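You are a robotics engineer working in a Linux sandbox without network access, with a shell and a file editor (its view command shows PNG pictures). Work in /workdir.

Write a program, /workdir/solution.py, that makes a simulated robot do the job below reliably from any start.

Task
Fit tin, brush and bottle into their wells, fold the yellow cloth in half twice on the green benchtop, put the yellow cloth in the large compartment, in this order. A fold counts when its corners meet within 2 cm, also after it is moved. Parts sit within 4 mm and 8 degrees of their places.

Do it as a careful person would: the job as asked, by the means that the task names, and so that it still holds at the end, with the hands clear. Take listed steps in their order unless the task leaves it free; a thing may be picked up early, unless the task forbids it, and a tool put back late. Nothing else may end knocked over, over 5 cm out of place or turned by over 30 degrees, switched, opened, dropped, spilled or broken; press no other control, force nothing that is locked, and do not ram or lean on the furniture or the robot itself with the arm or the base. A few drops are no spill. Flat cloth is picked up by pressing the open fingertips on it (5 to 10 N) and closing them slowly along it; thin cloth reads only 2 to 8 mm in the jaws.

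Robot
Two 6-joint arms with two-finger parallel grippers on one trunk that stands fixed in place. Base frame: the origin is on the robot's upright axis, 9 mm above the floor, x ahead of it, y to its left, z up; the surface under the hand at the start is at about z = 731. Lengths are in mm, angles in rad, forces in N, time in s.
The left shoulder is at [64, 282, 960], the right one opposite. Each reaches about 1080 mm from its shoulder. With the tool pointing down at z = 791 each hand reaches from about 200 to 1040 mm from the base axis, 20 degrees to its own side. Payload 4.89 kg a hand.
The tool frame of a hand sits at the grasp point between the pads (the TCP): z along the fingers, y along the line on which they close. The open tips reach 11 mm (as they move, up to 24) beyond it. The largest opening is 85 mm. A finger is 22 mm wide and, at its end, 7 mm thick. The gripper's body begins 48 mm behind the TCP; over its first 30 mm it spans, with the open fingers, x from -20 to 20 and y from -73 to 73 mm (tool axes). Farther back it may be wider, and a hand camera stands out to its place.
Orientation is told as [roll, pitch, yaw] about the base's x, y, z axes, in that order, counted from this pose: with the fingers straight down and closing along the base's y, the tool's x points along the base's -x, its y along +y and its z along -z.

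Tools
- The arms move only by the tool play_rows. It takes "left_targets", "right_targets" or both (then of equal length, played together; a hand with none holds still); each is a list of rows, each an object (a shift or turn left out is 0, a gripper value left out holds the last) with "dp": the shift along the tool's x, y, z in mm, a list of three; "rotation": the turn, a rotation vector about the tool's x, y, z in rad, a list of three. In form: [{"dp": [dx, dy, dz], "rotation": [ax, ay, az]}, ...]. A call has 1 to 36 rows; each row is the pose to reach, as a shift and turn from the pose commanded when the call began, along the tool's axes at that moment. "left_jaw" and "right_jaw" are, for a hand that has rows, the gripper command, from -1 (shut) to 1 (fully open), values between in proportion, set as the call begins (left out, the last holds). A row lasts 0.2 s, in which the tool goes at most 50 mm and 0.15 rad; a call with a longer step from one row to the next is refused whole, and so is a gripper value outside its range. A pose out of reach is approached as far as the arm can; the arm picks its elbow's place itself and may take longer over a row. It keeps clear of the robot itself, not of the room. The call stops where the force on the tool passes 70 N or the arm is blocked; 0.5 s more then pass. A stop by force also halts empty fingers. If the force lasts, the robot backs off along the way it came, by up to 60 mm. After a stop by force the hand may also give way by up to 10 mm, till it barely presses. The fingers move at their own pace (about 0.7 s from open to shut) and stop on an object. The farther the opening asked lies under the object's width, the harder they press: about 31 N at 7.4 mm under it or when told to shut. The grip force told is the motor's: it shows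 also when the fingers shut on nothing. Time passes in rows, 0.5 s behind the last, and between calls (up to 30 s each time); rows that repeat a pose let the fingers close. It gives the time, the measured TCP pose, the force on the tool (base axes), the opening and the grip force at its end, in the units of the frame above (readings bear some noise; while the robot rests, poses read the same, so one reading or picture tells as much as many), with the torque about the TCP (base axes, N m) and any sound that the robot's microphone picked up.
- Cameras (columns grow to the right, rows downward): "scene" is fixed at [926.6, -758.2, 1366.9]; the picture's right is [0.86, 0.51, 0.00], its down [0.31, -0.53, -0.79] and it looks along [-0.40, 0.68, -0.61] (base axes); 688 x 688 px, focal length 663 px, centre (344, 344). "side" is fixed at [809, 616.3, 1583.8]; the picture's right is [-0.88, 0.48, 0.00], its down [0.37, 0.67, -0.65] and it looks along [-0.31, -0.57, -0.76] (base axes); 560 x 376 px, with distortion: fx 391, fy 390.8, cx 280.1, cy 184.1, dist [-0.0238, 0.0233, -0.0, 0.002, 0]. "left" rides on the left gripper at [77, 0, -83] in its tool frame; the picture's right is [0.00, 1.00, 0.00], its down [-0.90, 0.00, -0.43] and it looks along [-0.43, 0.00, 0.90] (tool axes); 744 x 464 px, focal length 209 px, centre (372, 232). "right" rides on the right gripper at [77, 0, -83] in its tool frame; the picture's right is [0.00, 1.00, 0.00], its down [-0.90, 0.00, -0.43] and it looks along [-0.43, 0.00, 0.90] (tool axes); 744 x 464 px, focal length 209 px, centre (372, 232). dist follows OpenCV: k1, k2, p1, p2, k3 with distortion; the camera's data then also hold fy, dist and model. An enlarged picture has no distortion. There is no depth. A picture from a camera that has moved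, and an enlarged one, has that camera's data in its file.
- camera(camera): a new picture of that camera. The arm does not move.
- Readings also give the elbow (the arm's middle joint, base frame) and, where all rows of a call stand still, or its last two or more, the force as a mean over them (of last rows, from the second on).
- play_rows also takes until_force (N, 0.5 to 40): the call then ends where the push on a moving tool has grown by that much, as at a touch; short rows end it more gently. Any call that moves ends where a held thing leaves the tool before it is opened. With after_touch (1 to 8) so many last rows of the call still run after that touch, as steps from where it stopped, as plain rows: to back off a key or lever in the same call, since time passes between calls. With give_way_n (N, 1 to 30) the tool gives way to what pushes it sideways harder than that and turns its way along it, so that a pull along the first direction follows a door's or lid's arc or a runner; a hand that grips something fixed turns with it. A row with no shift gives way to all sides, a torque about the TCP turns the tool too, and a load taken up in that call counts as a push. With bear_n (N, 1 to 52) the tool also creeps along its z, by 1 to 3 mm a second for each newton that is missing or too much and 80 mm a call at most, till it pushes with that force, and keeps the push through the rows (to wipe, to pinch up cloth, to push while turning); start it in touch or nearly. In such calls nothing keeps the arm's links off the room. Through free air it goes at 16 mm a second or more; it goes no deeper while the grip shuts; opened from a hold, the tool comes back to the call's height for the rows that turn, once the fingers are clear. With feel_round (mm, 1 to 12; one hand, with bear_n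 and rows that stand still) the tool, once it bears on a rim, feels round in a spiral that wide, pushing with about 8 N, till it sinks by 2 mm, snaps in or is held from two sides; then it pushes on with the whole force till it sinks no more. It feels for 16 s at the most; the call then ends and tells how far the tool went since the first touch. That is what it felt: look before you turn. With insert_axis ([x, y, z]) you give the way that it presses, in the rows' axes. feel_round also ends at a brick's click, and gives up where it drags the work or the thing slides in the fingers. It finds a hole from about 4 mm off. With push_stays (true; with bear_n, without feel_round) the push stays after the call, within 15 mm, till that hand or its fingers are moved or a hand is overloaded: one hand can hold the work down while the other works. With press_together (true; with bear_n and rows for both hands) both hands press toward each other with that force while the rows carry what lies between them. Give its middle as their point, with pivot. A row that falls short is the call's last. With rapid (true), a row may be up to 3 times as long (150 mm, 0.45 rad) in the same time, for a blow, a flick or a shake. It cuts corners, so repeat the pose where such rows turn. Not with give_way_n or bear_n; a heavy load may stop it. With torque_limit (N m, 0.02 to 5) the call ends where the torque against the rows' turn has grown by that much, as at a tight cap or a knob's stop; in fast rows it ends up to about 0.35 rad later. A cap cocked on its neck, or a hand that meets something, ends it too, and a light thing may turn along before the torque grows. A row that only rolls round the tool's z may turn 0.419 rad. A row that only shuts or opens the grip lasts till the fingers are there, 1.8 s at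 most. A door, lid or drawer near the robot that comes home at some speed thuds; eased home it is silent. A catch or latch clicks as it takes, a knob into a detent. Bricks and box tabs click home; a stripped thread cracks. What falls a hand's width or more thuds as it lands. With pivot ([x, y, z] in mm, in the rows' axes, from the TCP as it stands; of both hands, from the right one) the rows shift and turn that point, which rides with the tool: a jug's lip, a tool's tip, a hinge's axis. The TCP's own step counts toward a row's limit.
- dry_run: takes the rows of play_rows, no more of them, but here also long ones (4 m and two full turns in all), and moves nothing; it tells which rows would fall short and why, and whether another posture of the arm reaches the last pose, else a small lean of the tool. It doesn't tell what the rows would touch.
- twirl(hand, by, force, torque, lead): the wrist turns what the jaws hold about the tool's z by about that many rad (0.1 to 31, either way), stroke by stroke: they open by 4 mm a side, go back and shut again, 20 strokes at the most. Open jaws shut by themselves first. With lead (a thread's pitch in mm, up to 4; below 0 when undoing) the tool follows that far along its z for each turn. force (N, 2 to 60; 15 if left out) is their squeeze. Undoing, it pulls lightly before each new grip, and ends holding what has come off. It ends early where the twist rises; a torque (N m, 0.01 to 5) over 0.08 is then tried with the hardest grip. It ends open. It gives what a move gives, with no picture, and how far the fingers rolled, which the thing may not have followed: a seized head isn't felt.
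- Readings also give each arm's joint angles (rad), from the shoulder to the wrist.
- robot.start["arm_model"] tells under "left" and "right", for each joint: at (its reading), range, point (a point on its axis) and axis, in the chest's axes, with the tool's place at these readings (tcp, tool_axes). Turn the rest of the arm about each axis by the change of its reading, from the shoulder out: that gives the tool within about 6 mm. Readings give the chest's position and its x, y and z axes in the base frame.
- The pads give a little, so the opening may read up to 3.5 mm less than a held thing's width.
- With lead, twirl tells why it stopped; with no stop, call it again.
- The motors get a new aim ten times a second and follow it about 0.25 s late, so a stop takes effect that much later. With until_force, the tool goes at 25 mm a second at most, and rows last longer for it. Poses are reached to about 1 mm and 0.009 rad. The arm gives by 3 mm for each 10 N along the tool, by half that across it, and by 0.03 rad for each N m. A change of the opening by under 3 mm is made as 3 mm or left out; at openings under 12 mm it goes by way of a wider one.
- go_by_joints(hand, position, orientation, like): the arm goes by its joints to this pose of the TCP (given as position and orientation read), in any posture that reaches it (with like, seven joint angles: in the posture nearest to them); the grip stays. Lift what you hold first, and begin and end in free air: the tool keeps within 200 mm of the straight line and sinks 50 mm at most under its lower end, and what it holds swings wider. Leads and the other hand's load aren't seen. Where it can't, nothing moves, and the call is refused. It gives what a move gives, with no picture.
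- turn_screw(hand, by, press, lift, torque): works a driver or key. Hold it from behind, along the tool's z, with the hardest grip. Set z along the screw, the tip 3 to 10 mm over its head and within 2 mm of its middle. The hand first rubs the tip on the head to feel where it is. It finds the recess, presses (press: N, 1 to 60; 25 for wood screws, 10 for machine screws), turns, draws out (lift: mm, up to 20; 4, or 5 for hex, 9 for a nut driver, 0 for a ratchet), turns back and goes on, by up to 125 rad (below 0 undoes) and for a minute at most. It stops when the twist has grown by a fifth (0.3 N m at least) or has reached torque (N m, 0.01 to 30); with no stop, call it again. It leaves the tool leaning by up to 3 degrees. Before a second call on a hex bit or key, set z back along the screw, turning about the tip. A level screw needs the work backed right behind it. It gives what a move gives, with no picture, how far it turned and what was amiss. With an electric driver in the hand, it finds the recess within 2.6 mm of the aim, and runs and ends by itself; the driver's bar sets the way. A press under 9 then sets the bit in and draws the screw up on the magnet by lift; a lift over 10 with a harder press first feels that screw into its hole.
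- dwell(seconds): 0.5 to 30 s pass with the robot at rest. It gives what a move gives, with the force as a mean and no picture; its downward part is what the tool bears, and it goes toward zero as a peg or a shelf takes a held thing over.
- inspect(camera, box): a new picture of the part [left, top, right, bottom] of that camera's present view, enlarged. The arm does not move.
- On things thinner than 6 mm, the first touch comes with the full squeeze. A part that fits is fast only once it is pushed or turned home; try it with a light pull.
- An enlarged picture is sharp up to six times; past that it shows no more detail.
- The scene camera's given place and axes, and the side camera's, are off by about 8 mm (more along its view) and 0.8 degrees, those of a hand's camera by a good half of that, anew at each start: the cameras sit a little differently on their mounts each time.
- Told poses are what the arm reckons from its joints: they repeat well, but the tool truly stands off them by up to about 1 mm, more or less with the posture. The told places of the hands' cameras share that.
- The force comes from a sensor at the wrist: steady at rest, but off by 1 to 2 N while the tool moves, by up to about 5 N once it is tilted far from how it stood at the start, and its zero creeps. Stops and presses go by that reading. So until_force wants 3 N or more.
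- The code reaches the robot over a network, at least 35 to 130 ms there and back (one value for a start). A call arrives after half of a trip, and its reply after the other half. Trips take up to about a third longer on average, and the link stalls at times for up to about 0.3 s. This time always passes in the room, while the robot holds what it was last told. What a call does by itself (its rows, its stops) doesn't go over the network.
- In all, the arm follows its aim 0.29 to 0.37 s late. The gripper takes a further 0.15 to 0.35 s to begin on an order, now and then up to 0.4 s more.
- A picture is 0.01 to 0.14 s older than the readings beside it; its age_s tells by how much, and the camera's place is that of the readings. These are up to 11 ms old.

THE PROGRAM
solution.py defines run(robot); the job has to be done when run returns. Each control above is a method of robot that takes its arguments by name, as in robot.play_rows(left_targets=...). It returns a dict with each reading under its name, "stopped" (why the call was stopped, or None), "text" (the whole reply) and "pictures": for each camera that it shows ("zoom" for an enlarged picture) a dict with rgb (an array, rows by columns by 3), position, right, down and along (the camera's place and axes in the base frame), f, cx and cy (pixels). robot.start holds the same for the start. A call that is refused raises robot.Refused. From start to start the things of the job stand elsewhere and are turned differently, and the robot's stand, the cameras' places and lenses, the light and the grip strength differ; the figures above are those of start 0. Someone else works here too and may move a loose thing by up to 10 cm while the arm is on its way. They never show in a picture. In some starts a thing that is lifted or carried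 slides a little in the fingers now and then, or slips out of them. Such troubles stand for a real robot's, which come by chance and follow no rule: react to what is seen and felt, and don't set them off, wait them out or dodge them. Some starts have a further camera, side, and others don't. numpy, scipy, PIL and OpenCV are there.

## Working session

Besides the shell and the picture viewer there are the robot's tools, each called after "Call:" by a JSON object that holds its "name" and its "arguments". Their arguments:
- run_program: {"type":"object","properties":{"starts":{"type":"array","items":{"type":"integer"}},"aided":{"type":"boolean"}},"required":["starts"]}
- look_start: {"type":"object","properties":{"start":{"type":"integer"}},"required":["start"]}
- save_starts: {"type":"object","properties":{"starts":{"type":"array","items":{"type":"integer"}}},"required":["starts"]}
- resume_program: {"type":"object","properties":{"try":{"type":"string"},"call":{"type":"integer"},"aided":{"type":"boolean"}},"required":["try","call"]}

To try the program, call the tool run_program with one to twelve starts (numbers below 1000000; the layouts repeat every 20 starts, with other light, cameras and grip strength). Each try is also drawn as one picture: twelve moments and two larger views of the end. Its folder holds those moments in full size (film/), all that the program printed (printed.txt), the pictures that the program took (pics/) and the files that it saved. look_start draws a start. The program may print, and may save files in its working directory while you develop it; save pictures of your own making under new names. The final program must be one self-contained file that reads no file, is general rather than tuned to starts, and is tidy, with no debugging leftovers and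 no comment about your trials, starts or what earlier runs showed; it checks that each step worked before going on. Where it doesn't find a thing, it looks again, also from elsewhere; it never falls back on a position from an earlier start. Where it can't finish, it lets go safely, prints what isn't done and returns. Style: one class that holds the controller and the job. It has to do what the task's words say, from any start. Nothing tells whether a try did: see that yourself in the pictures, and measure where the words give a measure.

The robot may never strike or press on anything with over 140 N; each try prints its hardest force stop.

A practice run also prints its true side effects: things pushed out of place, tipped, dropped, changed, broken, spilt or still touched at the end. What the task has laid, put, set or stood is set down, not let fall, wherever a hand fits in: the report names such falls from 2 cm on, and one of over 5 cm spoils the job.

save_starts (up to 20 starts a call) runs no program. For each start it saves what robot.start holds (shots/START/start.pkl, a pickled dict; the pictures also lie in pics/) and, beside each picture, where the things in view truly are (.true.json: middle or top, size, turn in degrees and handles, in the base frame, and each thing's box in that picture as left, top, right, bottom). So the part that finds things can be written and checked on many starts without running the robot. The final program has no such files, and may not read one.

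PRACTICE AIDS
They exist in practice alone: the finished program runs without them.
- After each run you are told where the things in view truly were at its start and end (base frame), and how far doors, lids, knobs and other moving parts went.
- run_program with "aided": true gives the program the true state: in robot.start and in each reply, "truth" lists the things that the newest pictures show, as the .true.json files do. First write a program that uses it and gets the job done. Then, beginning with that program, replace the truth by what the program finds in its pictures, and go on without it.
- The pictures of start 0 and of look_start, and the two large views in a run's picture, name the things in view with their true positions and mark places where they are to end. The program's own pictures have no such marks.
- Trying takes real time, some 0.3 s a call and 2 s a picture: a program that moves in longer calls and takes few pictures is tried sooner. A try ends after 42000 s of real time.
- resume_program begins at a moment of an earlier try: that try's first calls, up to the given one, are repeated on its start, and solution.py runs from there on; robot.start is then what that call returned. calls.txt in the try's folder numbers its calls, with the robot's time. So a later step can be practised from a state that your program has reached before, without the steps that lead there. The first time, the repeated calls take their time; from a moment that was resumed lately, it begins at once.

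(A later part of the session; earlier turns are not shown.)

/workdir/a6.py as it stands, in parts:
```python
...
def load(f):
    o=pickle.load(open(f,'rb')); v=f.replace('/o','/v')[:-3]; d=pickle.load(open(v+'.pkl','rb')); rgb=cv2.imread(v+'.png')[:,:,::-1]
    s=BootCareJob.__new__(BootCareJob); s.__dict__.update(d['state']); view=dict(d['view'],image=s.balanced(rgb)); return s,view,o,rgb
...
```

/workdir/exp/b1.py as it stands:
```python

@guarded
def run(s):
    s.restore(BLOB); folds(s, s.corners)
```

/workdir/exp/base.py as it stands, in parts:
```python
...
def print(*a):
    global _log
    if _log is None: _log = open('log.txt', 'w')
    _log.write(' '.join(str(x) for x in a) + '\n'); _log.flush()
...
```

```bash
cd /workdir && cat exp/cl.py | head -170; cat exp/s2.py exp/m0.py exp/n0.py; grep -n "def iron" -A22 src_old_047/50_spread.py
```

```text
def quick_parts(s):
    for name in PARTS:
        part = PARTS[name]
        for _ in range(5):
            p = tplace(s, name); w = s.well(name); t = s.true(name)
            if norm((p - w)[:2]) < 4 or t['tilt'] > 10 or t['foot_top_z'][0] > s.bench_z + 2: break
            for n in PARTS:
                if n not in s.seated: s.places[n] = tplace(s, n)
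            h = s.hand_for(p)
            g = pose(p, s.bench_z + part['tips'] + tip_length(part['width']), s.grasp_yaw(h, name, p))
            s.travel(h, at_height(g, g[2] + 65), part['width'] + 16)
            if norm((tplace(s, name) - p)[:2]) > 3: continue
            s.move({h: g}, step=15); s.grip({h: 0})
            if h == 'left': s.hand_over(name)
            else: s.insert(name, vec(0, 0, 0))
        s.seated.append(name); log(name, s.tell(name), s.well(name))
def vu(s, v, u): return placed((v, u), s.T)
def tovu(s, p): return turned(np.asarray(p)[..., :2] - s.T[:2], -s.T[2])
def own(s): return np.array(s.true('cloth')['own_corners'])
def say(s, tag):
    c = own(s); t = s.true('cloth')
    log(f"[{s.robot.n} {s.reading['time']:.0f}s] {tag}:", ' '.join('(%d %d %d)' % (*tovu(s, p), p[2] - s.bench_z) for p in c), 'open', t.get('lies_open'), 'top', t['top_z'] - s.bench_z,
        '|', ' '.join('%s(%d %d %d) w%.1f F%s' % (h[0], *tovu(s, tip(s, h)), tip(s, h)[2] - s.bench_z, s.opening(h), np.round(s.reading[h + '_ft_force']).astype(int)) for h in HANDS))
def tip(s, h):
    q = s.where(h); return q[:3] + 23.8 * tool_axes(q)[:, 2]
def tips(s, xy, height, yaw, lean=(0, 0)):
    q = pose(xy, s.bench_z + height, yaw, lean); q[:3] -= 23.8 * tool_axes(q)[:, 2]; return q
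def reaching(s, h, xy, height, yaw, lean=(0, 0)):
    for k in np.arange(0, 0.9, 0.03):
        q = tips(s, xy, height, yaw, lean + k * unit(xy - s.arm_base(h)))
        if s.spare_reach(h, q) > 15: break
    return q
def up(q, d): return at_height(q, q[2] + d)
def pinch(s, grips, gap=40, force=7, steps=(0,), drop=100):
    s.move({h: s.way_to(h, up(q, drop)) for h, q in grips.items()}, jaws={h: gap for h in grips})
    for h, q in grips.items():
        s.move({h: up(q, 12)}, step=15 if drop < 60 else 5, **({} if drop < 60 else dict(until_force=4)))
    s.grip({h: gap for h in grips}, rows=6, bear_n=force)
    for w in steps: s.grip({h: w for h in grips}, rows=6 if len(steps) == 1 else 3, bear_n=force)
def snap(s, tag, cam='scene', half=330, at=None):
    if cam not in s.robot.start['pictures']: cam = 'scene'
    p = s.robot.start['pictures'][cam]
    c = vec(*s.true('cloth')['centre']) if at is None else at; d = c - p['position']; z = d @ p['along']
    x, y, r = p['cx'] + p['f'] * (d @ p['right']) / z, p['cy'] + p['f'] * (d @ p['down']) / z, p['f'] * half / z
    H, W = p['rgb'].shape[:2]
    box = [int(np.clip(x - r, 0, W - 40)), int(np.clip(y - r * .8, 0, H - 40)), int(np.clip(x + r, 40, W)), int(np.clip(y + r * .8, 40, H))]
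    cv2.imwrite(f'{tag}.png', s.robot.inspect(camera=cam, box=box)['pictures']['zoom']['rgb'][:, :, ::-1])
def overhead(s, xy, h='left', height=420, half=260):
    s.travel(h, s.vantage(h, xy, height, s.easy_yaw(h, xy, s.T[2])), OPEN, rest=1)
    return s.look(h, placed(rectangle((half * .8, half)), vec(*xy, s.T[2])), s.bench_z)
def clear_parts(s):
    spots = [vu(s, v, u) for v, u in ((-300, 570), (-200, 570), (-300, 470), (-100, 570), (0, 570), (100, 570))]
    for name in PARTS:
        part = PARTS[name]
        for _ in range(3):
            p = tplace(s, name); t = s.true(name)
            if tovu(s, p)[1] > 330: break
            for n in PARTS: s.places[n] = tplace(s, n)
            g = pose(p, s.bench_z + 4 + tip_length(part['width']), s.grasp_yaw('left', name, p))
            s.travel('left', at_height(g, g[2] + 75), part['width'] + 16)
            if norm((tplace(s, name) - p)[:2]) > 3: continue
            s.move({'left': g}, step=15); s.grip({'left': 0})
            spot = next(x for x in spots if min(norm(x - tplace(s, n)[:2]) for n in PARTS) > 85)
            e = pose(spot, g[2] + 20, s.arm_bearing('left', spot))
            s.move({'left': [up(g, 100), up(e, 80), e]}); s.grip({'left': 85}, rows=3); s.rise('left', 130)
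def one_drag(s, h, g, yaw, path):
    pinch(s, {h: reaching(s, h, g, 0, s.easy_yaw(h, g, yaw))}); say(s, 'pinched1')
    y = s.where(h)[3]
    s.move({h: [up(s.where(h), 40)] + [reaching(s, h, p[:2], p[2], y) for p in path]}, step=25); say(s, 'dragged')
def both(s, v, half, height, u0=30, turn=0.0):
    return {h: reaching(s, h, vu(s, v, u0 + SIDE[h] * half), height, s.T[2] + turn * SIDE[h]) for h in HANDS}
def tipshot(s, h, tag):
    cv2.imwrite(f'{tag}.png', s.robot.inspect(camera=h, box=[300, 215, 444, 305])['pictures']['zoom']['rgb'][:, :, ::-1])
def dry(s, goals):
    call = {}
    for h, q in goals.items():
        start = s.where(h); axes = tool_axes(start); way = np.vstack([start, q]); rows = []
        for a, b in zip(way, way[1:]): rows += [a + (b - a) * k for k in (0.5, 1)]
        call[h + '_targets'] = [dict(dp=(axes.T @ (p[:3] - start[:3])).tolist(), rotation=Rotation.from_matrix(axes.T @ tool_axes(p)).as_rotvec().tolist()) for p in rows]
    return s.robot.robot.dry_run(**call)['text']
def fold(s, pairs, od=15, oe=20, gap=40, apex=0.42, short=15, low=8, tilt=0.0, spread=(0, 0), tag='f', lean_end=0.0):
    c = own(s)[:, :2]; grips = {}; info = {}
    hands = list(pairs)
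    P = {h: pairs[h][0](c) for h in hands}; Q = {h: pairs[h][1](c) for h in hands}
    for h, sp in zip(hands, spread):
        o = hands[1 - hands.index(h)]
        d = unit(Q[h] - P[h]); e = unit(P[o] - P[h]); g = P[h] + od * d + oe * e
        n = turned(d, np.pi / 2); n = n * np.sign(n @ e)
        grips[h] = tips(s, g, 0, s.easy_yaw(h, g, bearing(n), 2 * np.pi), sp * n); info[h] = (d, n, sp * n)
    log(dry(s, {h: [up(q, 100), q] for h, q in grips.items()}))
    pinch(s, grips, gap=gap, drop=50); say(s, 'pinched')
    c = own(s)[:, :2]; path = {}
    for h in hands:
        d, n, lean = info[h]; start = tip(s, h)[:2]; end = pairs[h][1](c) + oe * n - short * d; L = norm(end - start)
        path[h] = [tips(s, start + (end - start) * k, z, grips[h][3], lean + k * lean_end * d) for k, z in ((0.03, 25), (0.3, apex * L * 0.85), (0.5, apex * L), (0.7, apex * L * 0.75), (0.9, 40))]
    s.move(path, step=20, rest=1); say(s, 'near')
    for h in hands: s.look(h)
    c = own(s)[:, :2]
    s.move({h: tips(s, pairs[h][1](c) + oe * info[h][1] - short * info[h][0], low, grips[h][3], info[h][2] + lean_end * info[h][0]) for h in hands}, step=10, rest=1); say(s, 'down')
    for h in hands: tipshot(s, h, f'{tag}_{h}_a')
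    s.grip({h: 40 for h in hands}); say(s, 'open')
    for h in hands: tipshot(s, h, f'{tag}_{h}_b')
    s.move({h: at_height(s.where(h), s.bench_z + 90) for h in hands}, step=10); say(s, 'up')
def packet(s):
    c = own(s); t = np.array(s.true('cloth')['corners'])
    D = norm(c[:, None] - c[None]); log('   own gaps', [round(D[i, j]) for i in range(4) for j in range(i)], 'outline', [tuple(tovu(s, p).round()) for p in t].__repr__().replace('np.float64', '').replace('.0', ''))
def fold_one(s, h, P, Q, od=15, gap=40, apex=0.42, short=18, low=10, tag='g', lean_end=0.0, force=7):
    d = unit(Q - P); g = P + od * d; yaw = s.easy_yaw(h, g, bearing(d) + np.pi / 2)
    c0 = own(s)[:, :2]; far = np.argsort(norm(c0 - Q))[:2]
    pinch(s, {h: tips(s, g, 0, yaw)}, gap=gap, drop=50, force=force); say(s, 'pinched'); tipshot(s, h, f'{tag}_0')
    start = tip(s, h)[:2]; end = Q + (own(s)[far, :2] - c0[far]).mean(0) - short * d; L = norm(end - start)
    path = [tips(s, start + (end - start) * k, z, yaw, k * lean_end * d) for k, z in ((0.03, 25), (0.3, apex * L * 0.85), (0.5, apex * L), (0.7, apex * L * 0.75), (0.9, 45))]
    s.move({h: path[:3]}, step=20, rest=1); say(s, 'apex'); snap(s, f'{tag}_1', half=200)
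    s.move({h: path[3:]}, step=20, rest=1); say(s, 'near'); s.look(h)
    end = Q + (own(s)[far, :2] - c0[far]).mean(0) - short * d
    s.move({h: tips(s, end, low, yaw, lean_end * d)}, step=10, rest=1); say(s, 'down'); snap(s, f'{tag}_2', half=150)
    s.grip({h: 60}); say(s, 'open')
    s.move({h: at_height(s.where(h), s.bench_z + 110)}, step=10); say(s, 'up'); packet(s); snap(s, f'{tag}_3', half=150)
def pat(s, h, xy, yaw, force=5):
    s.move({h: s.way_to(h, tips(s, xy, 35, yaw))}, jaws={h: 0}); s.touch_down(h, s.bench_z + 20, force, 5); s.grip({h: 0}, rows=3, bear_n=force); say(s, 'pressed')
    s.move({h: tips(s, xy, 60, yaw)}, step=15, rest=2); say(s, 'patted'); packet(s)
def stow(s, h, P, d, od=18, gap=50, tag='h', L=155):
    g = P + od * d; yaw = s.easy_yaw(h, g, bearing(d) + np.pi / 2)
    s.move({OTHER[h]: s.way_to(OTHER[h], s.rest_pose(OTHER[h]))})
    pinch(s, {h: tips(s, g, 0, yaw)}, gap=gap, drop=70); say(s, 'pinched'); tipshot(s, h, f'{tag}_0')
    mid = placed(COMPARTMENT_MIDDLE, s.box); D = heading(s.box[2] + wrap(bearing(d) - s.box[2] + np.pi / 4, 2 * np.pi) // (np.pi / 2) * (np.pi / 2)); y2 = yaw + wrap(bearing(D) - bearing(d))
    s.move({h: [tips(s, g + 15 * d, 40, yaw), tips(s, g + 90 * d, 140, yaw), tips(s, g + 110 * d, 215, yaw)]}, step=20, rest=1); say(s, 'hang'); packet(s); snap(s, f'{tag}_1', half=200)
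    s.move({h: tips(s, mid + 80 * D, 215, y2)}, step=25, rest=2); say(s, 'over'); packet(s)
    s.move({h: [tips(s, mid + x * D, z, y2) for x, z in ((80, 160), (55, 135), (-20, 65), (-55, 22))]}, step=15, rest=1); say(s, 'laid'); snap(s, f'{tag}_2', half=200)
    s.grip({h: 50}); s.move({h: at_height(s.where(h), s.bench_z + 130)}, step=15); say(s, 'up'); packet(s); snap(s, f'{tag}_3', half=200)
def fold2h(s, P, Q, track, od=12, oe=20, gap=40, apex=0.42, low=8, spread=0.0, tag='f', outward=True, bias=0):
    """P, Q: {hand: corner}; track: {hand: own corner index whose shift tells the target's shift}"""
    grips = {}; info = {}; c0 = own(s)[:, :2]
    for h in HANDS:
        d = unit(Q[h] - P[h]); e = unit(P[OTHER[h]] - P[h]); g = P[h] + od * d + oe * e
        n = turned(d, np.pi / 2); n = n * np.sign(n @ e); yaw = s.easy_yaw(h, g, bearing(n), 2 * np.pi if outward else np.pi)
        for k in np.arange(spread, 0.6, 0.03) if spread else np.arange(0, -0.6, -0.03):
            grips[h] = tips(s, g, 0, yaw, k * n)
            if s.spare_reach(h, grips[h]) > 12: break
        info[h] = (d, n, k * n)
    log(dry(s, {h: [up(q, 100), q] for h, q in grips.items()})[:300], [info[h][2] for h in HANDS])
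    pinch(s, grips, gap=gap, drop=50); say(s, 'pinched')
    for h in HANDS: tipshot(s, h, f'{tag}_{h}_0')
    path = {}; flap = {}
    T = lambda h: Q[h] + own(s)[track[h], :2] - c0[track[h]]
    for h in HANDS:
        d, n, lean = info[h]; start = tip(s, h)[:2]; flap[h] = norm(Q[h] - P[h]) - (T(h) - start) @ d
        end = T(h) + oe * n - flap[h] * d; L = norm(end - start)
        path[h] = [reaching(s, h, start + (end - start) * k, z, grips[h][3], lean) for k, z in ((0.03, 25), (0.3, apex * L * 0.85), (0.5, apex * L), (0.7, apex * L * 0.75), (0.9, 40))]
    log('flap', flap)
    s.move(path, step=20, rest=1); say(s, 'near')
    s.move({h: reaching(s, h, T(h) + oe * info[h][1] - (flap[h] + bias) * info[h][0], low, grips[h][3], info[h][2]) for h in HANDS}, step=10, rest=1); say(s, 'down')
    for h in HANDS: tipshot(s, h, f'{tag}_{h}_1')
    s.grip({h: 70 for h in HANDS}); say(s, 'open')
    for h in HANDS: tipshot(s, h, f'{tag}_{h}_2')
    s.move({h: at_height(s.where(h), s.bench_z + 90) for h in HANDS}, step=10); say(s, 'up'); packet(s)
def drag_in(s, P, d, od=14, gap=50, tag='h'):
    h = 'right'; g = P + od * d; yaw = s.easy_yaw(h, g, bearing(d) + np.pi / 2)
    s.move({OTHER[h]: s.way_to(OTHER[h], s.rest_pose(OTHER[h]))})
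    pinch(s, {h: tips(s, g, 0, yaw)}, gap=gap, drop=70); say(s, 'pinched'); tipshot(s, h, f'{tag}_0')
    mid = placed(COMPARTMENT_MIDDLE, s.box); D = heading(s.box[2] + np.pi / 2); y2 = yaw + wrap(bearing(D) - bearing(d))
    s.move({h: [tips(s, g - 10 * d, 25, yaw), tips(s, mid + 150 * D, 48, y2)]}, step=15, rest=1); say(s, 'at rim'); packet(s); snap(s, f'{tag}_1', half=200)
    s.move({h: [tips(s, mid + 40 * D, 48, y2), tips(s, mid - 10 * D, 30, y2)]}, step=15, rest=1); say(s, 'over'); packet(s); snap(s, f'{tag}_2', half=200)
    s.move({h: [tips(s, mid - 55 * D, 18, y2)]}, step=15, rest=1); say(s, 'laid'); packet(s)
    s.grip({h: 50}); s.move({h: at_height(s.where(h), s.bench_z + 130)}, step=15); say(s, 'up'); packet(s); snap(s, f'{tag}_3', half=200)
def quad(s):
    t = np.array(s.true('cloth')['corners'])[:, :2]; m = t.mean(0)
    return {('far' if p[0] > 0 else 'near') + ('L' if p[1] > 0 else 'R'): x for x, p in zip(t, turned(t - m, -s.T[2]))}
def gaps(s):
    c = own(s); D = norm(c[:, None] - c[None]); return sorted(round(D[i, j]) for i in range(4) for j in range(i))
def clog(name):
    f = getattr(Dev, name)
    def g(s, *a, **k):
        if name == 'pinch' and getattr(s, 'chosen', None):
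            c = own(s); s.picks = ' '.join('%s%d:%d' % (h[0], int(norm(c[:, :2] - i).argmin()), int(norm(c[:, :2] - i).min())) for h, i in s.chosen.items()); s.chosen = None
        r = f(s, *a, **k)
        if name == 'see_cloth':
            s.last = r; s.k = getattr(s, 'k', 0) + 1; pickle.dump(dict(outline=r, own=own(s), z=s.bench_z, view=s.robot.n, stage=s.stage, open=s.true('cloth')['lies_open'], let_go_at=s.let_go_at), open(f'o{s.robot.n:03d}.pk', 'wb'))
            cs, stray = s.cloth_corners(r)
            if s.k > 14 and not getattr(s, 'folding', 0): s.mark('stuck'); raise RuntimeError('enough')
            log(f"SEE [{s.robot.n} {s.reading['time']:.0f}s]", ' '.join('(%d %d %d)' % (*tovu(s, p), p[2] - s.bench_z) for p in own(s)), 'open', s.true('cloth')['lies_open'], 'quad', norm(cs - np.roll(cs, 1, 0)).round(), 'stray %.0f' % stray, np.round([-depth_inside(r, c) for c in cs]) if stray < 50 else '', gaps(s) if getattr(s, 'folding', 0) else '')
        elif name == 'pinch':
            if getattr(s, 'folding', 0): say(s, name); [tipshot(s, h, f't{s.robot.n:03d}') for h in a[0]]
            else: log('  pinch', s.picks, [s.opening(h) for h in a[0]])
        elif name == 'lay_out': log('  lay_out', r, np.round(norm(s.let_go_at[0] - s.let_go_at[-1])))
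        elif name in ('trail', 'iron'): log('  ' + name)
        elif name == 'see_corner':
            c = own(s)[:, :2]; log('  corner', a[0], None if r is None else (tovu(s, r) - tovu(s, c[norm(c - r).argmin()])).round(1), 'view', s.robot.n)
        return r
    setattr(Dev, name, g)
for n in ('see_cloth', 'pinch', 'lay_out', 'trail', 'release', 'iron'): clog(n)
def note(s, tag, x):
    if tag == 'say': return say(s, x)
    if tag != 'down': return log('  ', tag, x)
    say(s, 'down'); snap(s, f'd{s.robot.n:03d}', half=180)
    for h in HANDS: tipshot(s, h, f't{s.robot.n:03d}')
Dev.dev_note = note
def begin(s):
    t = s.true('benchtop'); s.T = vec(*t['top'][:2], np.radians(t['yaw'] + 90))
    s.survey(); clear_parts(s); s.choose_stage(); log('stage', tovu(s, s.stage)); s.mark('parts')
def folds(s, corners):
    s.folding = 1
    log('FOLD1', s.fold_over(FOLDS[0], corners)); corners, _ = s.cloth_corners(s.see_cloth(corners)); s.corners = corners; s.mark('once')
    log('FOLD2', s.fold_over(FOLDS[1], corners)); corners, _ = s.cloth_corners(s.see_cloth(corners)); s.corners = corners; s.mark('twice')
    log('STOW', s.stow(corners)); s.see_cloth(s.box_outline())
import os
RUN = int(os.path.basename(os.getcwd())[:3]); START = int(os.path.basename(os.getcwd()).split('start')[1])
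def rel(s, tag):
    c = own(s); p = np.column_stack([tovu(s, c), c[:, 2] - s.bench_z])[s.order]; p[:, :2] -= p[0, :2]
    log('REL', tag, ' '.join('(%d %d %d)' % tuple(x.round()) for x in p), 'xy %d' % norm(p[:, None, :2] - p[None, :, :2]).max(), '3d %d' % norm(p[:, None] - p[None]).max())
def apart(s):
    s.move({h: s.way_to(h, s.rest_pose(h)) for h in HANDS}, step=48)
def quadof(s):
    apart(s); s.corners, _ = s.cloth_corners(s.see_cloth(np.array(s.true('cloth')['corners'])[:, :2])); return s.corners
def fold1(s, c, gap=36, inset=40):
    way = unit(c[0] + c[3] - c[1] - c[2]); left = turned(way, -np.pi / 2)
    o = own(s)[:, :2]; s.order = [int(norm(o - c[i]).argmin()) for i in (3, 2, 1, 0)]
    P = dict(left=(c[2] + c[3]) / 2, right=(c[0] + c[1]) / 2); left = unit(P['left'] - P['right']); P = {h: P[h] - SIDE[h] * inset * left for h in HANDS}; w = norm(P['left'] - P['right'])
    G = {h: s.tip_pose(P[h], 0, bearing(left) - np.pi / 2 - SIDE[h] * np.pi / 2) for h in HANDS}; apart(s)
    for lean in (0.9, 0.7, 0.5, 0.3, 0):
        paths = {h: [up(G[h], 90)] + [s.reaching(h, placed((x - 70, SIDE[h] * w / 2), s.stage), z, s.stage[2] - SIDE[h] * np.pi / 2, k * lean * heading(s.stage[2])) for x, z, k in ((150, 165, 0), (140, 148, 0), (100, 110, 0.1), (30, 30, 0.9), (0, 12, 1))] for h in HANDS}
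        if s.can_move({h: s.approaches(G)[h] + paths[h] + [drawn_back(paths[h][-1], 50)] for h in HANDS}): break
    s.pinch(G, gap); s.move(paths, step=15, rest=1); s.release(HANDS); log('lean', lean); rel(s, 'fold1')
def fold2(s, c, insets, end_lean, press=False, beyond=4, gap=40, depth=31, tilt=0.08):
    carried, targets = c[[1, 0]], c[[2, 3]]; way = unit((targets - carried).sum(0)); near = turned(way, np.pi / 2); apart(s)
    def paths_for(hands, splays, lean):
        paths = {}
        for hand, corner, target, inward, inset, splay in zip(hands, carried, targets, (near, -near), insets, splays):
            if inset is None: continue
            start = corner + inset * inward + depth * way; end = target + inset * inward + (beyond - depth) * way
            yaw = s.easy_yaw(hand, (start + end) / 2, bearing(inward), 2 * np.pi); apex = 0.42 * norm(end - start)
            arc = ((0.03, 25, 0), (0.3, 0.85 * apex, 0), (0.5, apex, 0), (0.7, 0.75 * apex, 0.5), (0.9, 38, 1), (1, 20, 1))
            paths[hand] = [s.reaching(hand, start - gap / 2 * way, 0, yaw, splay * inward + tilt * way, across=near)] + [s.reaching(hand, start + k * (end - start), z, yaw, splay * inward - l * lean * way) for k, z, l in arc]
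            paths[hand].append(drawn_back(paths[hand][-1], 50) if lean else s.reaching(hand, end + (depth + 5) * way, 9, yaw, splay * inward))
        return paths
    def options():
        for lean in (end_lean, 0.6, 0.45, 0) if end_lean else (0,):
            if None in insets:
                for hands in (HANDS, HANDS[::-1]): yield hands, (0, 0), lean
            else:
                for splay in (0.3, 0.4, 0.5, 0.6)[int(sum(insets) > 40):]:
                    for share in (0.5, 0.2, 0.8):
                        for hands in (HANDS, HANDS[::-1]): yield hands, (splay * share, splay * (1 - share)), lean
    for o in options():
        paths = paths_for(*o); G = {h: p[0] for h, p in paths.items()}
        if s.can_move({h: s.approaches(G)[h] + p for h, p in paths.items()}): break
    else: raise RuntimeError('no plan')
    log('plan', o); s.pinch(G, gap, way); rel(s, 'pinch2')
    s.move({h: p[1:-1] for h, p in paths.items()}, step=15, rest=1); say(s, 'down'); rel(s, 'down')
    if o[2]: s.release(list(G))
    else:
        s.grip(dict.fromkeys(G, 20)); s.move({h: p[-1] for h, p in paths.items()}, step=5)
        if press: s.grip(dict.fromkeys(G, 20), rows=6, bear_n=6)
        s.move({h: at_height(s.where(h), s.bench_z + 130) for h in G}, step=15)
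    rel(s, 'fold2')
def dpat(s, corner, out, force=8):
    h = 'left'; yaw = s.easy_yaw(h, corner, bearing(out) + np.pi / 2)
    s.travel(h, s.tip_pose(corner - 45 * out, 32, yaw), 0)
    s.move({h: [s.tip_pose(corner - 35 * out, 20, yaw), s.tip_pose(corner - 10 * out, 11, yaw)]}, step=5)
    s.grip({h: 0}, rows=7, bear_n=force); s.move({h: s.tip_pose(corner - 10 * out, 60, yaw)}, step=12, rest=1); rel(s, 'patted')
def stow2(s, corners, gap=36, depth=24, tilt=0.12, force=7):
    spine, leftward = (corners[0] + corners[1]) / 2, unit(corners[2] + corners[3] - corners[0] - corners[1])
    yaw = s.easy_yaw("right", spine, bearing(leftward) + np.pi / 2)
    s.pinch({"right": s.reaching("right", spine + (depth - gap / 2) * leftward, 0, yaw, tilt * leftward)}, gap, leftward, force)
    middle, inward = placed(COMPARTMENT_MIDDLE, s.box), heading(s.box[2] - np.pi / 2)
    turn = wrap(bearing(-inward) - bearing(leftward))
    path = [s.tip_pose(spine, 25, yaw)] + [s.tip_pose(middle + along * inward, height, yaw + turn) for along, height in ((-150, 48), (-40, 48), (10, 30), (90 - depth, 18))]
    s.move({"right": path}, step=15, rest=1); s.release(["right"]); rel(s, 'stowed'); s.see_cloth(s.box_outline())
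def reopen(s, corners):
    out = unit(corners[2] - corners[0]); h = 'left'; s.chosen = None
    if s.pinch({h: s.pinch_pose(h, corners[2], out, 50)}, 36, None, 6):
        s.trail(h, placed((30, -160), s.stage), placed((30, 200), s.stage), 380)
    else: s.release([h])
def offs(s, tag, c):
    o = own(s); out = unit(c - c.mean(0)); r = []
    for x, d in zip(c, out):
        p = o[norm(o[:, :2] - x).argmin()]; e = turned(p[:2] - x, -bearing(d)); r.append('(%d %d z%d)' % (round(-e[0]), round(e[1]), round(p[2] - s.bench_z)))
    log('OFFS', tag, ' '.join(r))
def rel1(s, tag):
    c = own(s); p = np.column_stack([tovu(s, c), c[:, 2] - s.bench_z])[s.order]; p[:2, :2] -= p[0, :2]; p[2:, :2] -= p[3, :2]
    log('REL', tag, ' '.join('(%d %d %d)' % tuple(x.round()) for x in p))
def flip(s, c, second, insets=(14, 14), beyond=0, shift=0, tilt=0.03, low=10, gap=40, depth=31, pull=0, finish='iron', pics=False):
    R = rel if second else rel1
    if not second: o = own(s)[:, :2]; s.order = [int(norm(o - c[i]).argmin()) for i in (3, 2, 1, 0)]
    carried, targets = (c[[1, 0]], c[[2, 3]]) if second else (c[[2, 1]], c[[3, 0]])
    way = unit((targets - carried).sum(0)); across = turned(way, np.pi / 2); targets = targets - shift * across; apart(s)
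    def paths_for(hands, splays):
        paths = {}
        for hand, corner, target, inward, inset, splay in zip(hands, carried, targets, (across, -across), insets, splays):
            start = corner + inset * inward + depth * way; end = target + inset * inward + (beyond - depth) * way
            yaw = s.easy_yaw(hand, (start + end) / 2, bearing(inward), 2 * np.pi); apex = 0.42 * norm(end - start)
            arc = ((0.03, 25), (0.3, 0.85 * apex), (0.5, apex), (0.7, 0.75 * apex), (0.9, 35), (1, low))
            paths[hand] = [s.reaching(hand, start - gap / 2 * way, 0, yaw, splay * inward + tilt * way, across=across)] + [s.reaching(hand, start + k * (end - start), z, yaw, splay * inward) for k, z in arc]
        return paths
    for o in ((hands, (splay * share, splay * (1 - share))) for splay in (0, 0.3, 0.4, 0.5, 0.6)[second:] for share in (0.8, 0.5, 0.2) for hands in (HANDS, HANDS[::-1])):
        paths = paths_for(*o); G = {h: p[0] for h, p in paths.items()}
        if s.can_move({h: s.approaches(G)[h] + p for h, p in paths.items()}): break
    else: raise RuntimeError('no plan')
    log('plan', brief(o)); s.pinch(G, gap, way); log('WIDTHS', [s.opening(h) for h in o[0]]); R(s, 'pinch')
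    s.move({h: p[1] for h, p in paths.items()}, step=6, rest=2)
    if not s.move({h: p[2:] for h, p in paths.items()}, step=15, rest=1): log('LOST', [s.opening(h) for h in o[0]]); s.release(G); return
    R(s, 'down'); ends = {h: s.fingertips(h)[:2] for h in o[0]}
    s.grip(dict.fromkeys(G, 20)); s.move({h: paths[h][-1] + pose(36 * way, -4) for h in G}, step=5); s.draw_off(G); R(s, 'released')
    st = {h: (e - 18 * way, way) for h, e in ends.items()}
    if second: s.iron({'left': st[o[0][1]]})
    else: s.iron(st)
    R(s, 'fold%d' % (1 + second))
def stow3(s, c, mode):
    out = unit(c[1] - c[3]); h = 'right'; M = placed(COMPARTMENT_MIDDLE, s.box); D = heading(s.box[2] - np.pi / 4); turn = wrap(bearing(D) - bearing(out))
    if mode[0] == 't': g = c[1] - 18 * out; yaw = s.easy_yaw(h, g, bearing(out), 2 * np.pi); s.pinch({h: s.tip_pose(g, 0, yaw)}, 60)
    else: g = c[1] - 14 * out; yaw = s.easy_yaw(h, g, bearing(out) + np.pi / 2, 2 * np.pi); s.pinch({h: s.tip_pose(g, 0, yaw, -0.1 * out)}, 40)
    rel(s, 'pinched')
    if mode[1] == 'h':
        s.move({h: [s.tip_pose(g - 20 * out, 100, yaw), s.tip_pose(g - 110 * out, 250, yaw)]}, step=20, rest=1); rel(s, 'hanging'); snap(s, 't900', half=170)
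        s.move({h: [s.tip_pose(M - 105 * D, 250, yaw + turn)]}, step=25, rest=3)
        s.move({h: [s.tip_pose(M + x * D, z, yaw + turn) for x, z in ((-105, 215), (-70, 170), (45, 60), (95, 16))]}, step=15, rest=1)
    else:
        s.move({h: [s.tip_pose(g, 45, yaw)] + [s.tip_pose(placed(p, vec(*M, s.box[2])), z, yaw + turn) for p, z in (((20, 120), 62), ((20, 20), 58), ((45, -35), 35), ((67, -67), 16))]}, step=15, rest=1)
    rel(s, 'laid'); s.release([h]); rel(s, 'stowed'); s.see_cloth(s.box_outline())

def crease(s, c):
    h = 'right'
    for a, b in ((c[1], c[0]), (c[1], c[2])):
        d = unit(b - a); n = turned(d, np.pi / 2); n *= np.sign(n @ (c.mean(0) - a))
        for k in (0.45, 0.62):
            p = a + k * (b - a) + 8 * n; s.press_on({h: s.tip_pose(p, 0, s.easy_yaw(h, p, bearing(n)))}, 60, 12); s.move({h: drawn_back(s.where(h), 40)}, step=15)
    s.rise(h, 130); rel(s, 'creased')
def stow4(s, c, mode):
    h = 'right'; spine, left = (c[0] + c[1]) / 2, unit(c[2] + c[3] - c[0] - c[1])
    if mode == 'step':
        gap, depth = 36, 24; yaw = s.easy_yaw(h, spine, bearing(left) + np.pi / 2)
        s.press_on({h: s.tip_pose(spine + (depth - gap / 2) * left, 0, yaw, 0.12 * left)}, gap, 7)
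        for w in (27, 18, 9, 0): s.move({h: s.where(h) + pose(left * gap / 8, 0)}, jaws={h: w}, rest=1, bear_n=7)
        s.grip({h: 0}, rows=4, bear_n=7); tipshot(s, h, f't{s.robot.n:03d}')
    else:
        depth = 6; yaw = s.easy_yaw(h, spine, bearing(-left), 2 * np.pi); s.pinch({h: s.tip_pose(spine + depth * left, 0, yaw)}, 40)
    log('WIDTH', s.opening(h)); rel(s, 'pinched')
    middle, inward = placed(COMPARTMENT_MIDDLE, s.box), heading(s.box[2] - np.pi / 2); turn = wrap(bearing(-inward) - bearing(left))
    s.move({h: [s.tip_pose(spine, 25, yaw)] + [s.tip_pose(middle + x * inward, z, yaw + turn) for x, z in ((-150, 52), (-40, 48), (10, 30), (90 - depth, 16))]}, step=15, rest=1)
    rel(s, 'laid'); s.release([h]); rel(s, 'stowed'); s.see_cloth(s.box_outline())
def reopen2(s):
    c, _ = s.cloth_corners(s.last); out = unit(c[3] - c[1]); h = s.handier(c[3]); s.chosen = None
    if s.pinch({h: s.pinch_pose(h, c[3], out, 60)}, 36, None, 6):
        s.trail(h, placed((30, -SIDE[h] * 160), s.stage), placed((30, SIDE[h] * 180), s.stage), 400)
    else: s.release([h])
237:    def iron(self, strokes):
238-        """Flattens curled hems. A stroke is a start and a direction: one fingertip pins the cloth at
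239-        the start while the opening jaws push the other along."""
240-        grips = {}
241-        for hand, (start, outward) in strokes.items():
242-            across = turned(outward, np.pi / 2)
243-            grips[hand] = self.reaching(hand, start, 0, self.easy_yaw(hand, start, bearing(across)), 0.03 * outward, across)
244-        if len(grips) > 1 and not self.can_move(self.approaches(grips)):
245-            for hand in grips:
246-                self.iron({hand: strokes[hand]})
247-            return
248-        self.press_on(grips, 0, force=10)
249-        for opening in range(10, 71, 10):
250-            sink = min(tip_length(opening) - tip_length(opening - 10), 0)
251-            self.move({hand: self.where(hand) + pose(5 * outward, sink) for hand, (_, outward) in strokes.items()},
252-                      jaws=dict.fromkeys(grips, opening), rest=1, bear_n=10)
253-        self.draw_off(grips)
254-
255-    def handier(self, xy):
256-        return max(HANDS, key=lambda hand: self.spare_reach(hand, self.tip_pose(xy, 0, 0)))
257-
258-    def spread(self, expected):
259-        """Works the cloth until it lies flat on the stage. Gives its corners."""
```

```bash
cd /workdir && cat a5.py a6.py a9.py b1.py sh.sh; ls runs | tail -30; ls runs/053_start0 | head -20; df -h . | tail -1
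```

```text
import sys,re,glob
for f in sorted(glob.glob(f'runs/{sys.argv[1]}_start*/log.txt'),key=lambda f:int(re.search(r'start(\d+)',f)[1])):
    out=f.split('/')[1][4:]+': '; folding=False
    for l in open(f):
        l=l.rstrip()
        if l.startswith('SEE') and not folding: out+='%d '%(100*float(re.search(r'open ([\d.]+)',l)[1])); t=re.search(r' (\d+)s\]',l)[1]
        elif l=='  iron' and not folding: out+='i '
        elif l=='  trail' or l.startswith('REOPEN'): out+='\n  T ' if folding else 't '; folding=False
        elif l.startswith('MARK flat'): out+='@'+t; folding=True
        elif l.startswith('WIDTH'): out+='w'+l.split(' ',1)[1].split(']')[0].replace(' ','')[1:]+' '
        elif l.startswith('VARIANT'): out+='\n    '+l[8:]+' '
        elif l.startswith('LOST') or l.startswith('NO '): out+=l+' '
        elif re.match('REL (fold|creased|pulled|slid|stowed|released)',l): out+=re.sub(r'\(0 0 \d+\) ?','',l[4:]).replace('xy ','=').replace(' 3d ','/').replace('released','rel')+' '
        elif 'Error:' in l: out+=l[:60]
    print(out)
import sys,glob,pickle,re,cv2,numpy as np
from core import *
def load(f):
    o=pickle.load(open(f,'rb')); v=f.replace('/o','/v')[:-3]; d=pickle.load(open(v+'.pkl','rb')); rgb=cv2.imread(v+'.png')[:,:,::-1]
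    s=BootCareJob.__new__(BootCareJob); s.__dict__.update(d['state']); view=dict(d['view'],image=s.balanced(rgb)); return s,view,o,rgb
def cases(run,tag):
    for f in sorted(glob.glob(f'runs/{run}_start*/log.txt'),key=lambda f:int(re.search(r'start(\d+)',f)[1])):
        want=False
        for l in open(f):
            if l.startswith('REL '+tag): want=True
            elif l.startswith('SEE') and want: want=False; yield f[:-7]+'o%03d.pk'%int(re.match(r'SEE \[(\d+)',l)[1])
if __name__=='__main__':
    T=[]
    for f in cases(sys.argv[1],sys.argv[2]):
        s,view,o,rgb=load(f); c,_=s.cloth_corners(o['outline']); k=int(sys.argv[3]); N=260; cell=0.4
        g=(np.dstack(np.meshgrid(np.arange(N),np.arange(N),indexing='ij'))*cell); place=vec(*c[k],s.stage[2]); org=vec(82,22 if k==3 else 82)
        px=np.float32(s.project(view,placed(org-g,place),s.bench_z+6)); im=cv2.remap(np.ascontiguousarray(rgb[:,:,::-1]),px[...,0],px[...,1],cv2.INTER_CUBIC)
        for p in o['own']:
            q=s.on_plane(view,s.project(view,p[None,:2],p[2]),s.bench_z+6)[0]; ij=(org-turned(q-c[k],-place[2]))/cell; cv2.circle(im,(int(ij[1]),int(ij[0])),3,(255,0,0),1)
        cv2.putText(im,f.split('start')[1][:-3],(2,12),0,0.45,(0,0,255),1); T.append(im)
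    while len(T)%6: T.append(T[0]*0)
    cv2.imwrite('view/m.jpg',np.vstack([np.hstack(T[i:i+6]) for i in range(0,len(T),6)]),[1,92])
import sys,pickle,cv2,numpy as np
from core import *
import core
np.set_printoptions(precision=2,suppress=True,linewidth=200)
def loadv(v):
    d=pickle.load(open(v+'.pkl','rb')); rgb=cv2.imread(v+'.png')[:,:,::-1]
    s=BootCareJob.__new__(BootCareJob); s.__dict__.update(d['state']); return s,dict(d['view'],image=s.balanced(rgb)),d
if __name__=='__main__':
  for st in range(12):
    L=[loadv(f'runs/053_start{st}/v{n:03d}') for n in (11,13,15,17)]; s=L[0][0]; it=iter(L)
    s.arm_bearing=lambda *a:0; s.travel=lambda *a,**k:0; s.vantage=lambda *a,**k:0; s.look_at_insert=lambda h:next(it)[1]; s.search=lambda *a:s.box; s.look=lambda h:0
    old=np.median; rec=[]
    def med(x,axis=None):
        r=old(x,axis=axis); rec.append(r); return r
    core.np.median=med; ok=s.calibrate('right'); core.np.median=old
    t=L[0][2]['truth']; print(st,ok,rec[-1],'bench err %.1f'%(s.bench_z-t['green benchtop']['top'][2]),s.mount['right'][:3],s.mount['right'][3:]*1000,[ (round(f[1]-s.bench_z,1),round(f[3],2)) for f in (s.fit_insert(s.calibrated(l[1]),s.box) for l in L)].__repr__().replace('np.float64',''))
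import sys,glob,pickle,re,cv2,numpy as np
from core import *
from a9 import loadv
def stacks(runs):
    for run in runs.split(','):
        for f in sorted(glob.glob(f'runs/{run}_start*/k*.pk'),key=lambda f:(int(re.search(r'start(\d+)',f)[1]),int(f.split('/k')[1][:-3]))):
            k=pickle.load(open(f,'rb')); v=f.replace('/k','/v')[:-3]; s,view,d=loadv(v); yield f[5:8]+'_'+f.split('start')[1][:-3],s,view,k,cv2.imread(v+'.png')
def sheet(T,K=6):
    while len(T)%K: T.append(T[0]*0)
    cv2.imwrite('view/m.jpg',np.vstack([np.hstack(T[i:i+K]) for i in range(0,len(T),K)]),[1,92])
if __name__=='__main__':
    T=[]
    for name,s,view,k,bgr in stacks(sys.argv[1]):
        c=k['corners']; N=260; cell=0.4; a=bearing(c[1]-c[3])+np.pi/4
        g=(np.dstack(np.meshgrid(np.arange(N),np.arange(N),indexing='ij'))*cell); place=vec(*c[3],a); org=vec(82,22)
        px=np.float32(s.project(view,placed(org-g,place),s.bench_z+8)); im=cv2.remap(bgr,px[...,0],px[...,1],cv2.INTER_CUBIC)
        for i,p in enumerate(k['own']):
            q=s.on_plane(view,s.project(view,p[None,:2],p[2]),s.bench_z+8)[0]; ij=(org-turned(q-c[3],-a))/cell; cv2.circle(im,(int(ij[1]),int(ij[0])),3,((0,0,0),(255,0,0),(255,0,255),(0,0,255))[i],1)
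        cv2.putText(im,name,(2,12),0,0.45,(0,0,255),1); T.append(im)
    sheet(T)
grep -v "^MARK\|pinch:" runs/$1/log.txt | cut -c1-200 | sed -z 's/\n      base/ base/g'
043_start12
043_start16
043_start17
043_start18
043_start3
043_start5
043_start7
043_start8
043_start9
044_start0
045_start0
046_start0
047_start0
048_start0
049_start0
050_start0
051_start0
052_start0
053_start0
053_start1
053_start10
053_start11
053_start2
053_start3
053_start4
053_start5
053_start6
053_start7
053_start8
053_start9
calls.txt
film
film.png
k249.pk
k268.pk
k279.pk
k575.pk
k591.pk
k811.pk
k830.pk
log.txt
mark_boxed0.pk
mark_boxed2.pk
mark_boxed3.pk
mark_flat0.pk
mark_flat1.pk
mark_flat2.pk
mark_flat3.pk
mark_once0.pk
mark_once2.pk
/dev/vda        252G  4.4G   77G   6% /
```

```bash
cd /workdir && python3 a5.py 053 | cut -c1-260
```

```text
start0: 28 t 39 41 t 49 77 98 i i 99 @370
    C0.6/3 w2.0,2.3 rel (-8 3 15) (13 -2 16)  fold1 (-7 1 11) (4 -4 13)  
    C0.6/0 w3.6,4.0 rel (-6 0 11) (-4 -2 22) (-8 -5 10) =9/15 fold2 (-5 1 7) (-4 3 16) (-9 -4 9) =10/12 
    S0 w2.3,3.6 stowed (-38 -14 4) (-42 -17 7) (-48 -17 17) =51/51 slid (-39 -13 4) (-45 -15 4) (-45 -8 5) =47/48 
  T 32 t 32 t 38 45 98 i i 98 @930
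    B0.6/0 w2.3,2.0 rel (68 -1 18) (-10 14 21)  fold1 (65 0 17) (-26 44 0)  @930
    A0.6/3 w2.0,2.3 rel (14 -2 19) (12 3 19)  fold1 (11 0 15) (5 3 16)  
    B0.0/3 w4.9,3.2 rel (4 5 3) (5 26 0) (4 2 18) =26/30 fold2 (4 5 2) (5 27 0) (3 16 15) =27/27 
    S2 w3.2 stowed (11 3 8) (14 21 4) (12 8 19) =25/25 
  T 36 41 77 92 95 i i 98 i 98 99 i 100 @1818
    C0.0/0 w2.3,2.3 rel (11 -2 18) (1 -7 12)  fold1 (4 -2 17) (2 -9 9)  
    C0.0/0 w2.3,2.3 rel (-3 2 18) (118 -143 25) =188/188 fold2 (1 -1 8) (-2 -3 21) (121 -143 25) =187/188 
    S0 w4.9,2.3 stowed (-1 -12 20) (-11 -7 28) (114 -166 37) =201/202 
start1: 28 69 89 99 i i 99 i 98 99 i i 99 i 99 99 i 99 99 i i 99 i 100 RuntimeError: enough
start2: 27 90 99 i i 100 98 i i 98 i i 98 98 i i i 99 i 99 98 i i 99 i i 99 98 i i RuntimeError: enough
start3: 28 69 75 74 76 80 71 76 t 32 46 79 79 76 96 i i RuntimeError: enough
start4: 18 t 26 27 41 34 96 i i 97 i 97 i 97 97 i i i 98 @580
    A0.6/0 w2.0,2.5 rel (3 1 12) (20 18 23)  fold1 (2 2 16) (7 4 18)  
    A0.6/3 w4.0,2.0 rel (3 2 13) (12 15 9) (29 -90 12) =106/106 fold2 (2 1 14) (10 11 9) (29 -90 14) =102/102 
    S2 w3.2 stowed (2 2 16) (13 6 13) (9 -6 12) =14/14 slid (3 2 15) (14 5 12) (10 -7 11) =14/14 
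  T 33 48 90 99 i i 99 i 99 99 i i i 100 i 99 97 i i i 98 99 i i i 100 i 100 RuntimeError: enough
start5: 31 t 39 77 100 i i 100 @291
    B0.6/0 w2.4,2.4 rel (1 3 24) (3 9 19)  fold1 (-11 3 17) (-9 4 13)  
    B0.6/3 w3.6,3.6 rel (-18 3 2) (1 22 4) (0 14 15) =26/26 fold2 (-17 5 2) (-5 27 3) (-1 16 11) =26/27 
    S0 w1.9,2.4 stowed (-20 15 12) (-14 31 18) (-12 20 28) =33/36 
  T 43 53 t 28 60 59 60 t 35 62 63 56 71 88 t RuntimeError: enough
start6: 30 61 99 i 99 99 i 99 i 99 @332
    C0.6/0 w1.6,2.4 rel (34 -29 33) (53 -9 5)  fold1 (-1 -11 4) (16 -3 18)  
    C0.6/3 w9.7,1.9 rel (1 -8 5) (-1 -2 13) (116 -176 15) =210/210 fold2 (1 -7 4) (-3 -1 5) (116 -176 15) =211/211 
    S2 w2.4 stowed (2 -7 8) (13 -3 8) (149 -170 11) =225/225 RuntimeError: enough
start7: 28 80 98 i i 99 @252
    A0.0/3 w2.3,2.3 rel (-1 3 13) (16 -6 17)  fold1 (-1 2 11) (12 -4 18)  
    A0.0/0 w3.6,3.2 rel (-2 1 6) (10 6 12) (6 -6 9) =13/14 fold2 (-2 2 6) (7 8 8) (1 -5 10) =14/14 
    S0 w4.9,2.9 stowed (-2 12 21) (5 20 36) (2 14 41) =21/31 
  T 40 61 98 i i 98 @978
    C0.6/3 w1.6,2.3 rel (5 -1 4) (1 4 23)  fold1 (-3 -2 1) (0 6 20)  
    B0.0/3 w8.8,11.2 rel (-5 -1 2) (-1 24 2) (1 16 21) =25/26 fold2 (-5 -2 2) (-2 25 1) (0 18 20) =27/27 
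    S1 w4.0 stowed (-1 -2 2) (-4 24 1) (-2 13 17) =25/25 
  T 33 51 55 53 46 61 t 39 39 37 96 i i i 97 i i 99 98 i 99 @1859
    B0.6/0 w2.3,6.5 rel (-12 -9 14) (-1 4 7)  fold1 (-14 -9 11) (-3 -2 5)  
    C0.0/0 w2.9,2.3 rel (-14 -8 9) (-9 -20 23) (-17 -29 8) =33/33 fold2 (-14 -6 5) (-13 -8 22) (-19 -32 6) =37/38 pulled (-14 -3 3) (-8 -17 13) (-19 -19 11) =27/28 pulled (-14 -1 4) (-7 -13 14) (-17 -12 17) =21/26 
    S2 w2.9 stowed (-15 -4 3) (-2 -17 13) (-15 -19 12) =24/26 slid (-15 -3 4) (-2 -16 12) (-16 -17 11) =23/25 
start8: RuntimeError: the right camera could not be calibrated
start9: 30 77 100 i i 98 i 98 99 i 99 @385
    C0.0/3 w2.5,2.5 rel (0 8 16) (10 -1 18)  fold1 (0 7 14) (6 0 16)  
    C0.0/0 w4.5,11.5 rel (1 5 3) (-1 14 2) (3 -10 26) =24/34 fold2 (1 5 3) (-1 14 2) (-2 5 21) =14/21 
    S0 w3.1,3.6 stowed (25 36 6) (20 37 6) (12 31 18) =43/44 TypeError: 'NoneType' object is not subscriptable
start10: 28 72 96 i i i 98 97 i i i 98 i i 98 99 i i 99 i 99 99 i i i 100 i 100 99 i i i i RuntimeError: enough
start11: 19 t 28 63 86 85 87 88 88 87 86 88 95 i i 97 i i 99 @683
    B0.6/3 w2.4,2.0 rel (-1 0 13) (10 10 13)  fold1 (-2 0 8) (4 4 5)  
    B0.6/0 w2.4,3.2 rel (-4 -1 2) (1 24 19) (-3 9 22) =25/30 fold2 (-4 0 3) (-7 28 9) (-1 31 10) =31/32 
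    S2 w3.6 stowed (2 0 7) (7 23 16) (9 22 21) =24/28 slid (2 -1 7) (4 25 14) (7 22 20) =25/27 RuntimeError: enough
```

```bash
cd /workdir && python3 -c "
import pickle
d=pickle.load(open('runs/053_start0/v279.pkl','rb'))
for k,v in d['truth'].items(): print(k, {a:b for a,b in v.items() if a not in ('name',)})
"
```

```text
red balm tin {'centre': [557.0, 405.0, 743.0], 'size': [56.0, 56.0, 25.0], 'yaw': 30.0, 'tilt': 0, 'foot_top_z': [731.0, 756.0]}
boot brush {'centre': [479.0, 542.0, 745.0], 'size': [80.0, 34.0, 28.0], 'yaw': 45.0, 'tilt': 0, 'foot_top_z': [731.0, 759.0]}
small oil bottle {'centre': [571.0, 563.0, 764.0], 'size': [30.0, 30.0, 66.0], 'yaw': 21.0, 'tilt': 0, 'foot_top_z': [731.0, 797.0]}
yellow cloth {'centre': [658.0, -352.0, 745.0], 'corners': [[743.0, -306.0, 736.0], [576.0, -281.0, 736.0], [578.0, -418.0, 741.0], [732.0, -428.0, 750.0]], 'top_z': 775.0, 'own_corners': [[582.0, -286.0, 735.0], [620.0, -270.0, 745.0], [576.0, -281.0, 736.0], [576.0, -288.0, 735.0]], 'lies_open': 0.24}
green benchtop {'top': [816.0, -4.0, 731.0], 'size': [1220.0, 690.0], 'yaw': -86.0}
large compartment {'top': [644.0, -351.0, 735.0], 'size': [204.0, 204.0], 'yaw': -86.0}
black care box {'centre': [684.0, -348.0, 746.0], 'size': [212.0, 292.0, 30.0], 'yaw': -86.0, 'tilt': 0, 'foot_top_z': [731.0, 761.0]}
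```

```bash
cd /workdir && ls runs | cut -c1-3 | uniq -c | tr '\n' ' '; cat exp/p1.py exp/p2.py; grep -l "fit_into_well" runs/*/log.txt | cut -c6-8 | uniq -c
```

```text
      1 002       4 003       2 004       4 005       6 006       4 007       3 008       1 009       1 010       1 011       1 012       1 013       8 014       1 015       1 016       1 017       1 018       1 019       1 020       1 021       1 022       1 023       1 024       1 025       1 026       1 027       1 028       1 029       1 030       1 031       1 032       1 033       1 034       1 035       1 036      12 037       1 038       1 039       1 040       1 041       1 042      12 043       1 044       1 045       1 046       1 047       1 048       1 049       1 050       1 051       1 052      12 053 trace('calibrate','spot_box','spot_part','fit_part','locate','take','carry','insert','sits_in_well','hand_over','measure_box','touch_down','handover_spot','fit_insert')
_settle=Dev.settle
def settle(s,h,g):
    n=s.robot.n; _settle(s,h,g); log('   settle',s.robot.n-n,'calls err',s.where(h)-g)
Dev.settle=settle
_carry=Dev.carry
def carry(s,h,name,goal):
    s.look(h); log('   before carry', s.robot.n, s.where(h), s.opening(h)); r=_carry(s,h,name,goal); s.look(h); log('   after carry', s.robot.n, s.where(h), s.opening(h), s.tell(name)); return r
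Dev.carry=carry
_lg=Dev.let_go
def let_go(s,h,name):
    log('   let go at', s.where(h), 'over bench', s.where(h)[2]-s.bench_z, s.opening(h), s.reading[h+'_ft_force']); _lg(s,h,name)
Dev.let_go=let_go
@guarded
def run(s):
    s.survey(); s.mark('survey')
    log('z', s.bench_z, s.tell('bench'), 'box', s.box, s.tell('care box'), 'mount', s.mount, 'places', s.places)
    for u,v in ((20,30),(0,68),(0,-12)):
        s.travel('right', pose(placed((u,v),s.box), s.bench_z+70, s.box[2]+np.pi/2), 0); s.touch_down('right', s.bench_z+20); log('height',u,v,s.where('right')[2]-23.8-s.bench_z)
    for name in PARTS:
        s.fit_into_well(name)
    s.mark('parts')
@guarded
def run(s):
    cheat(s)
    for name in ('brush','bottle','tin'):
        for rep in range(4):
            p = tplace(s, name); h = 'left'; part = PARTS[name]
            t = s.true(name)
            if t['tilt'] > 10: log(name, 'tilted', t); break
            yaw = s.easy_yaw(h, p, p[2]) if name == 'brush' else s.arm_bearing(h, p)
            tips = part['tips'] if rep % 2 else 3
            g = pose(p, s.bench_z + tips + tip_length(part['width']), yaw)
            s.travel(h, at_height(g, g[2] + 70), part['width'] + 14); s.move({h: g}, step=15); s.grip({h: 0}, rows=6)
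            s.look(h); log(name, 'tips', tips, 'pic', s.robot.n)
            goals = [at_height(g, g[2] + 14)] + [at_height(g, g[2] + 14) + vec(*turned((0, -50 * (i % 2)), s.T[2]), 0, 0, 0, 0) for i in range(1, 9)]
            for q in goals:
                ok = s.move({h: q}, step=15); w = s.where(h); t = s.true(name)
                log('  ', s.reading['time'], ok, turned(vec(*t['centre'][:2]) - w[:2], -w[3]).round(), round(t['centre'][2] - w[2]), t['tilt'], s.opening(h), s.reading[h + '_gripper_force'])
                if not ok: break
            s.look(h)
            if ok: s.touch_down(h, g[2] - 4)
            s.let_go(h, name); s.look(h)
      2 005
```

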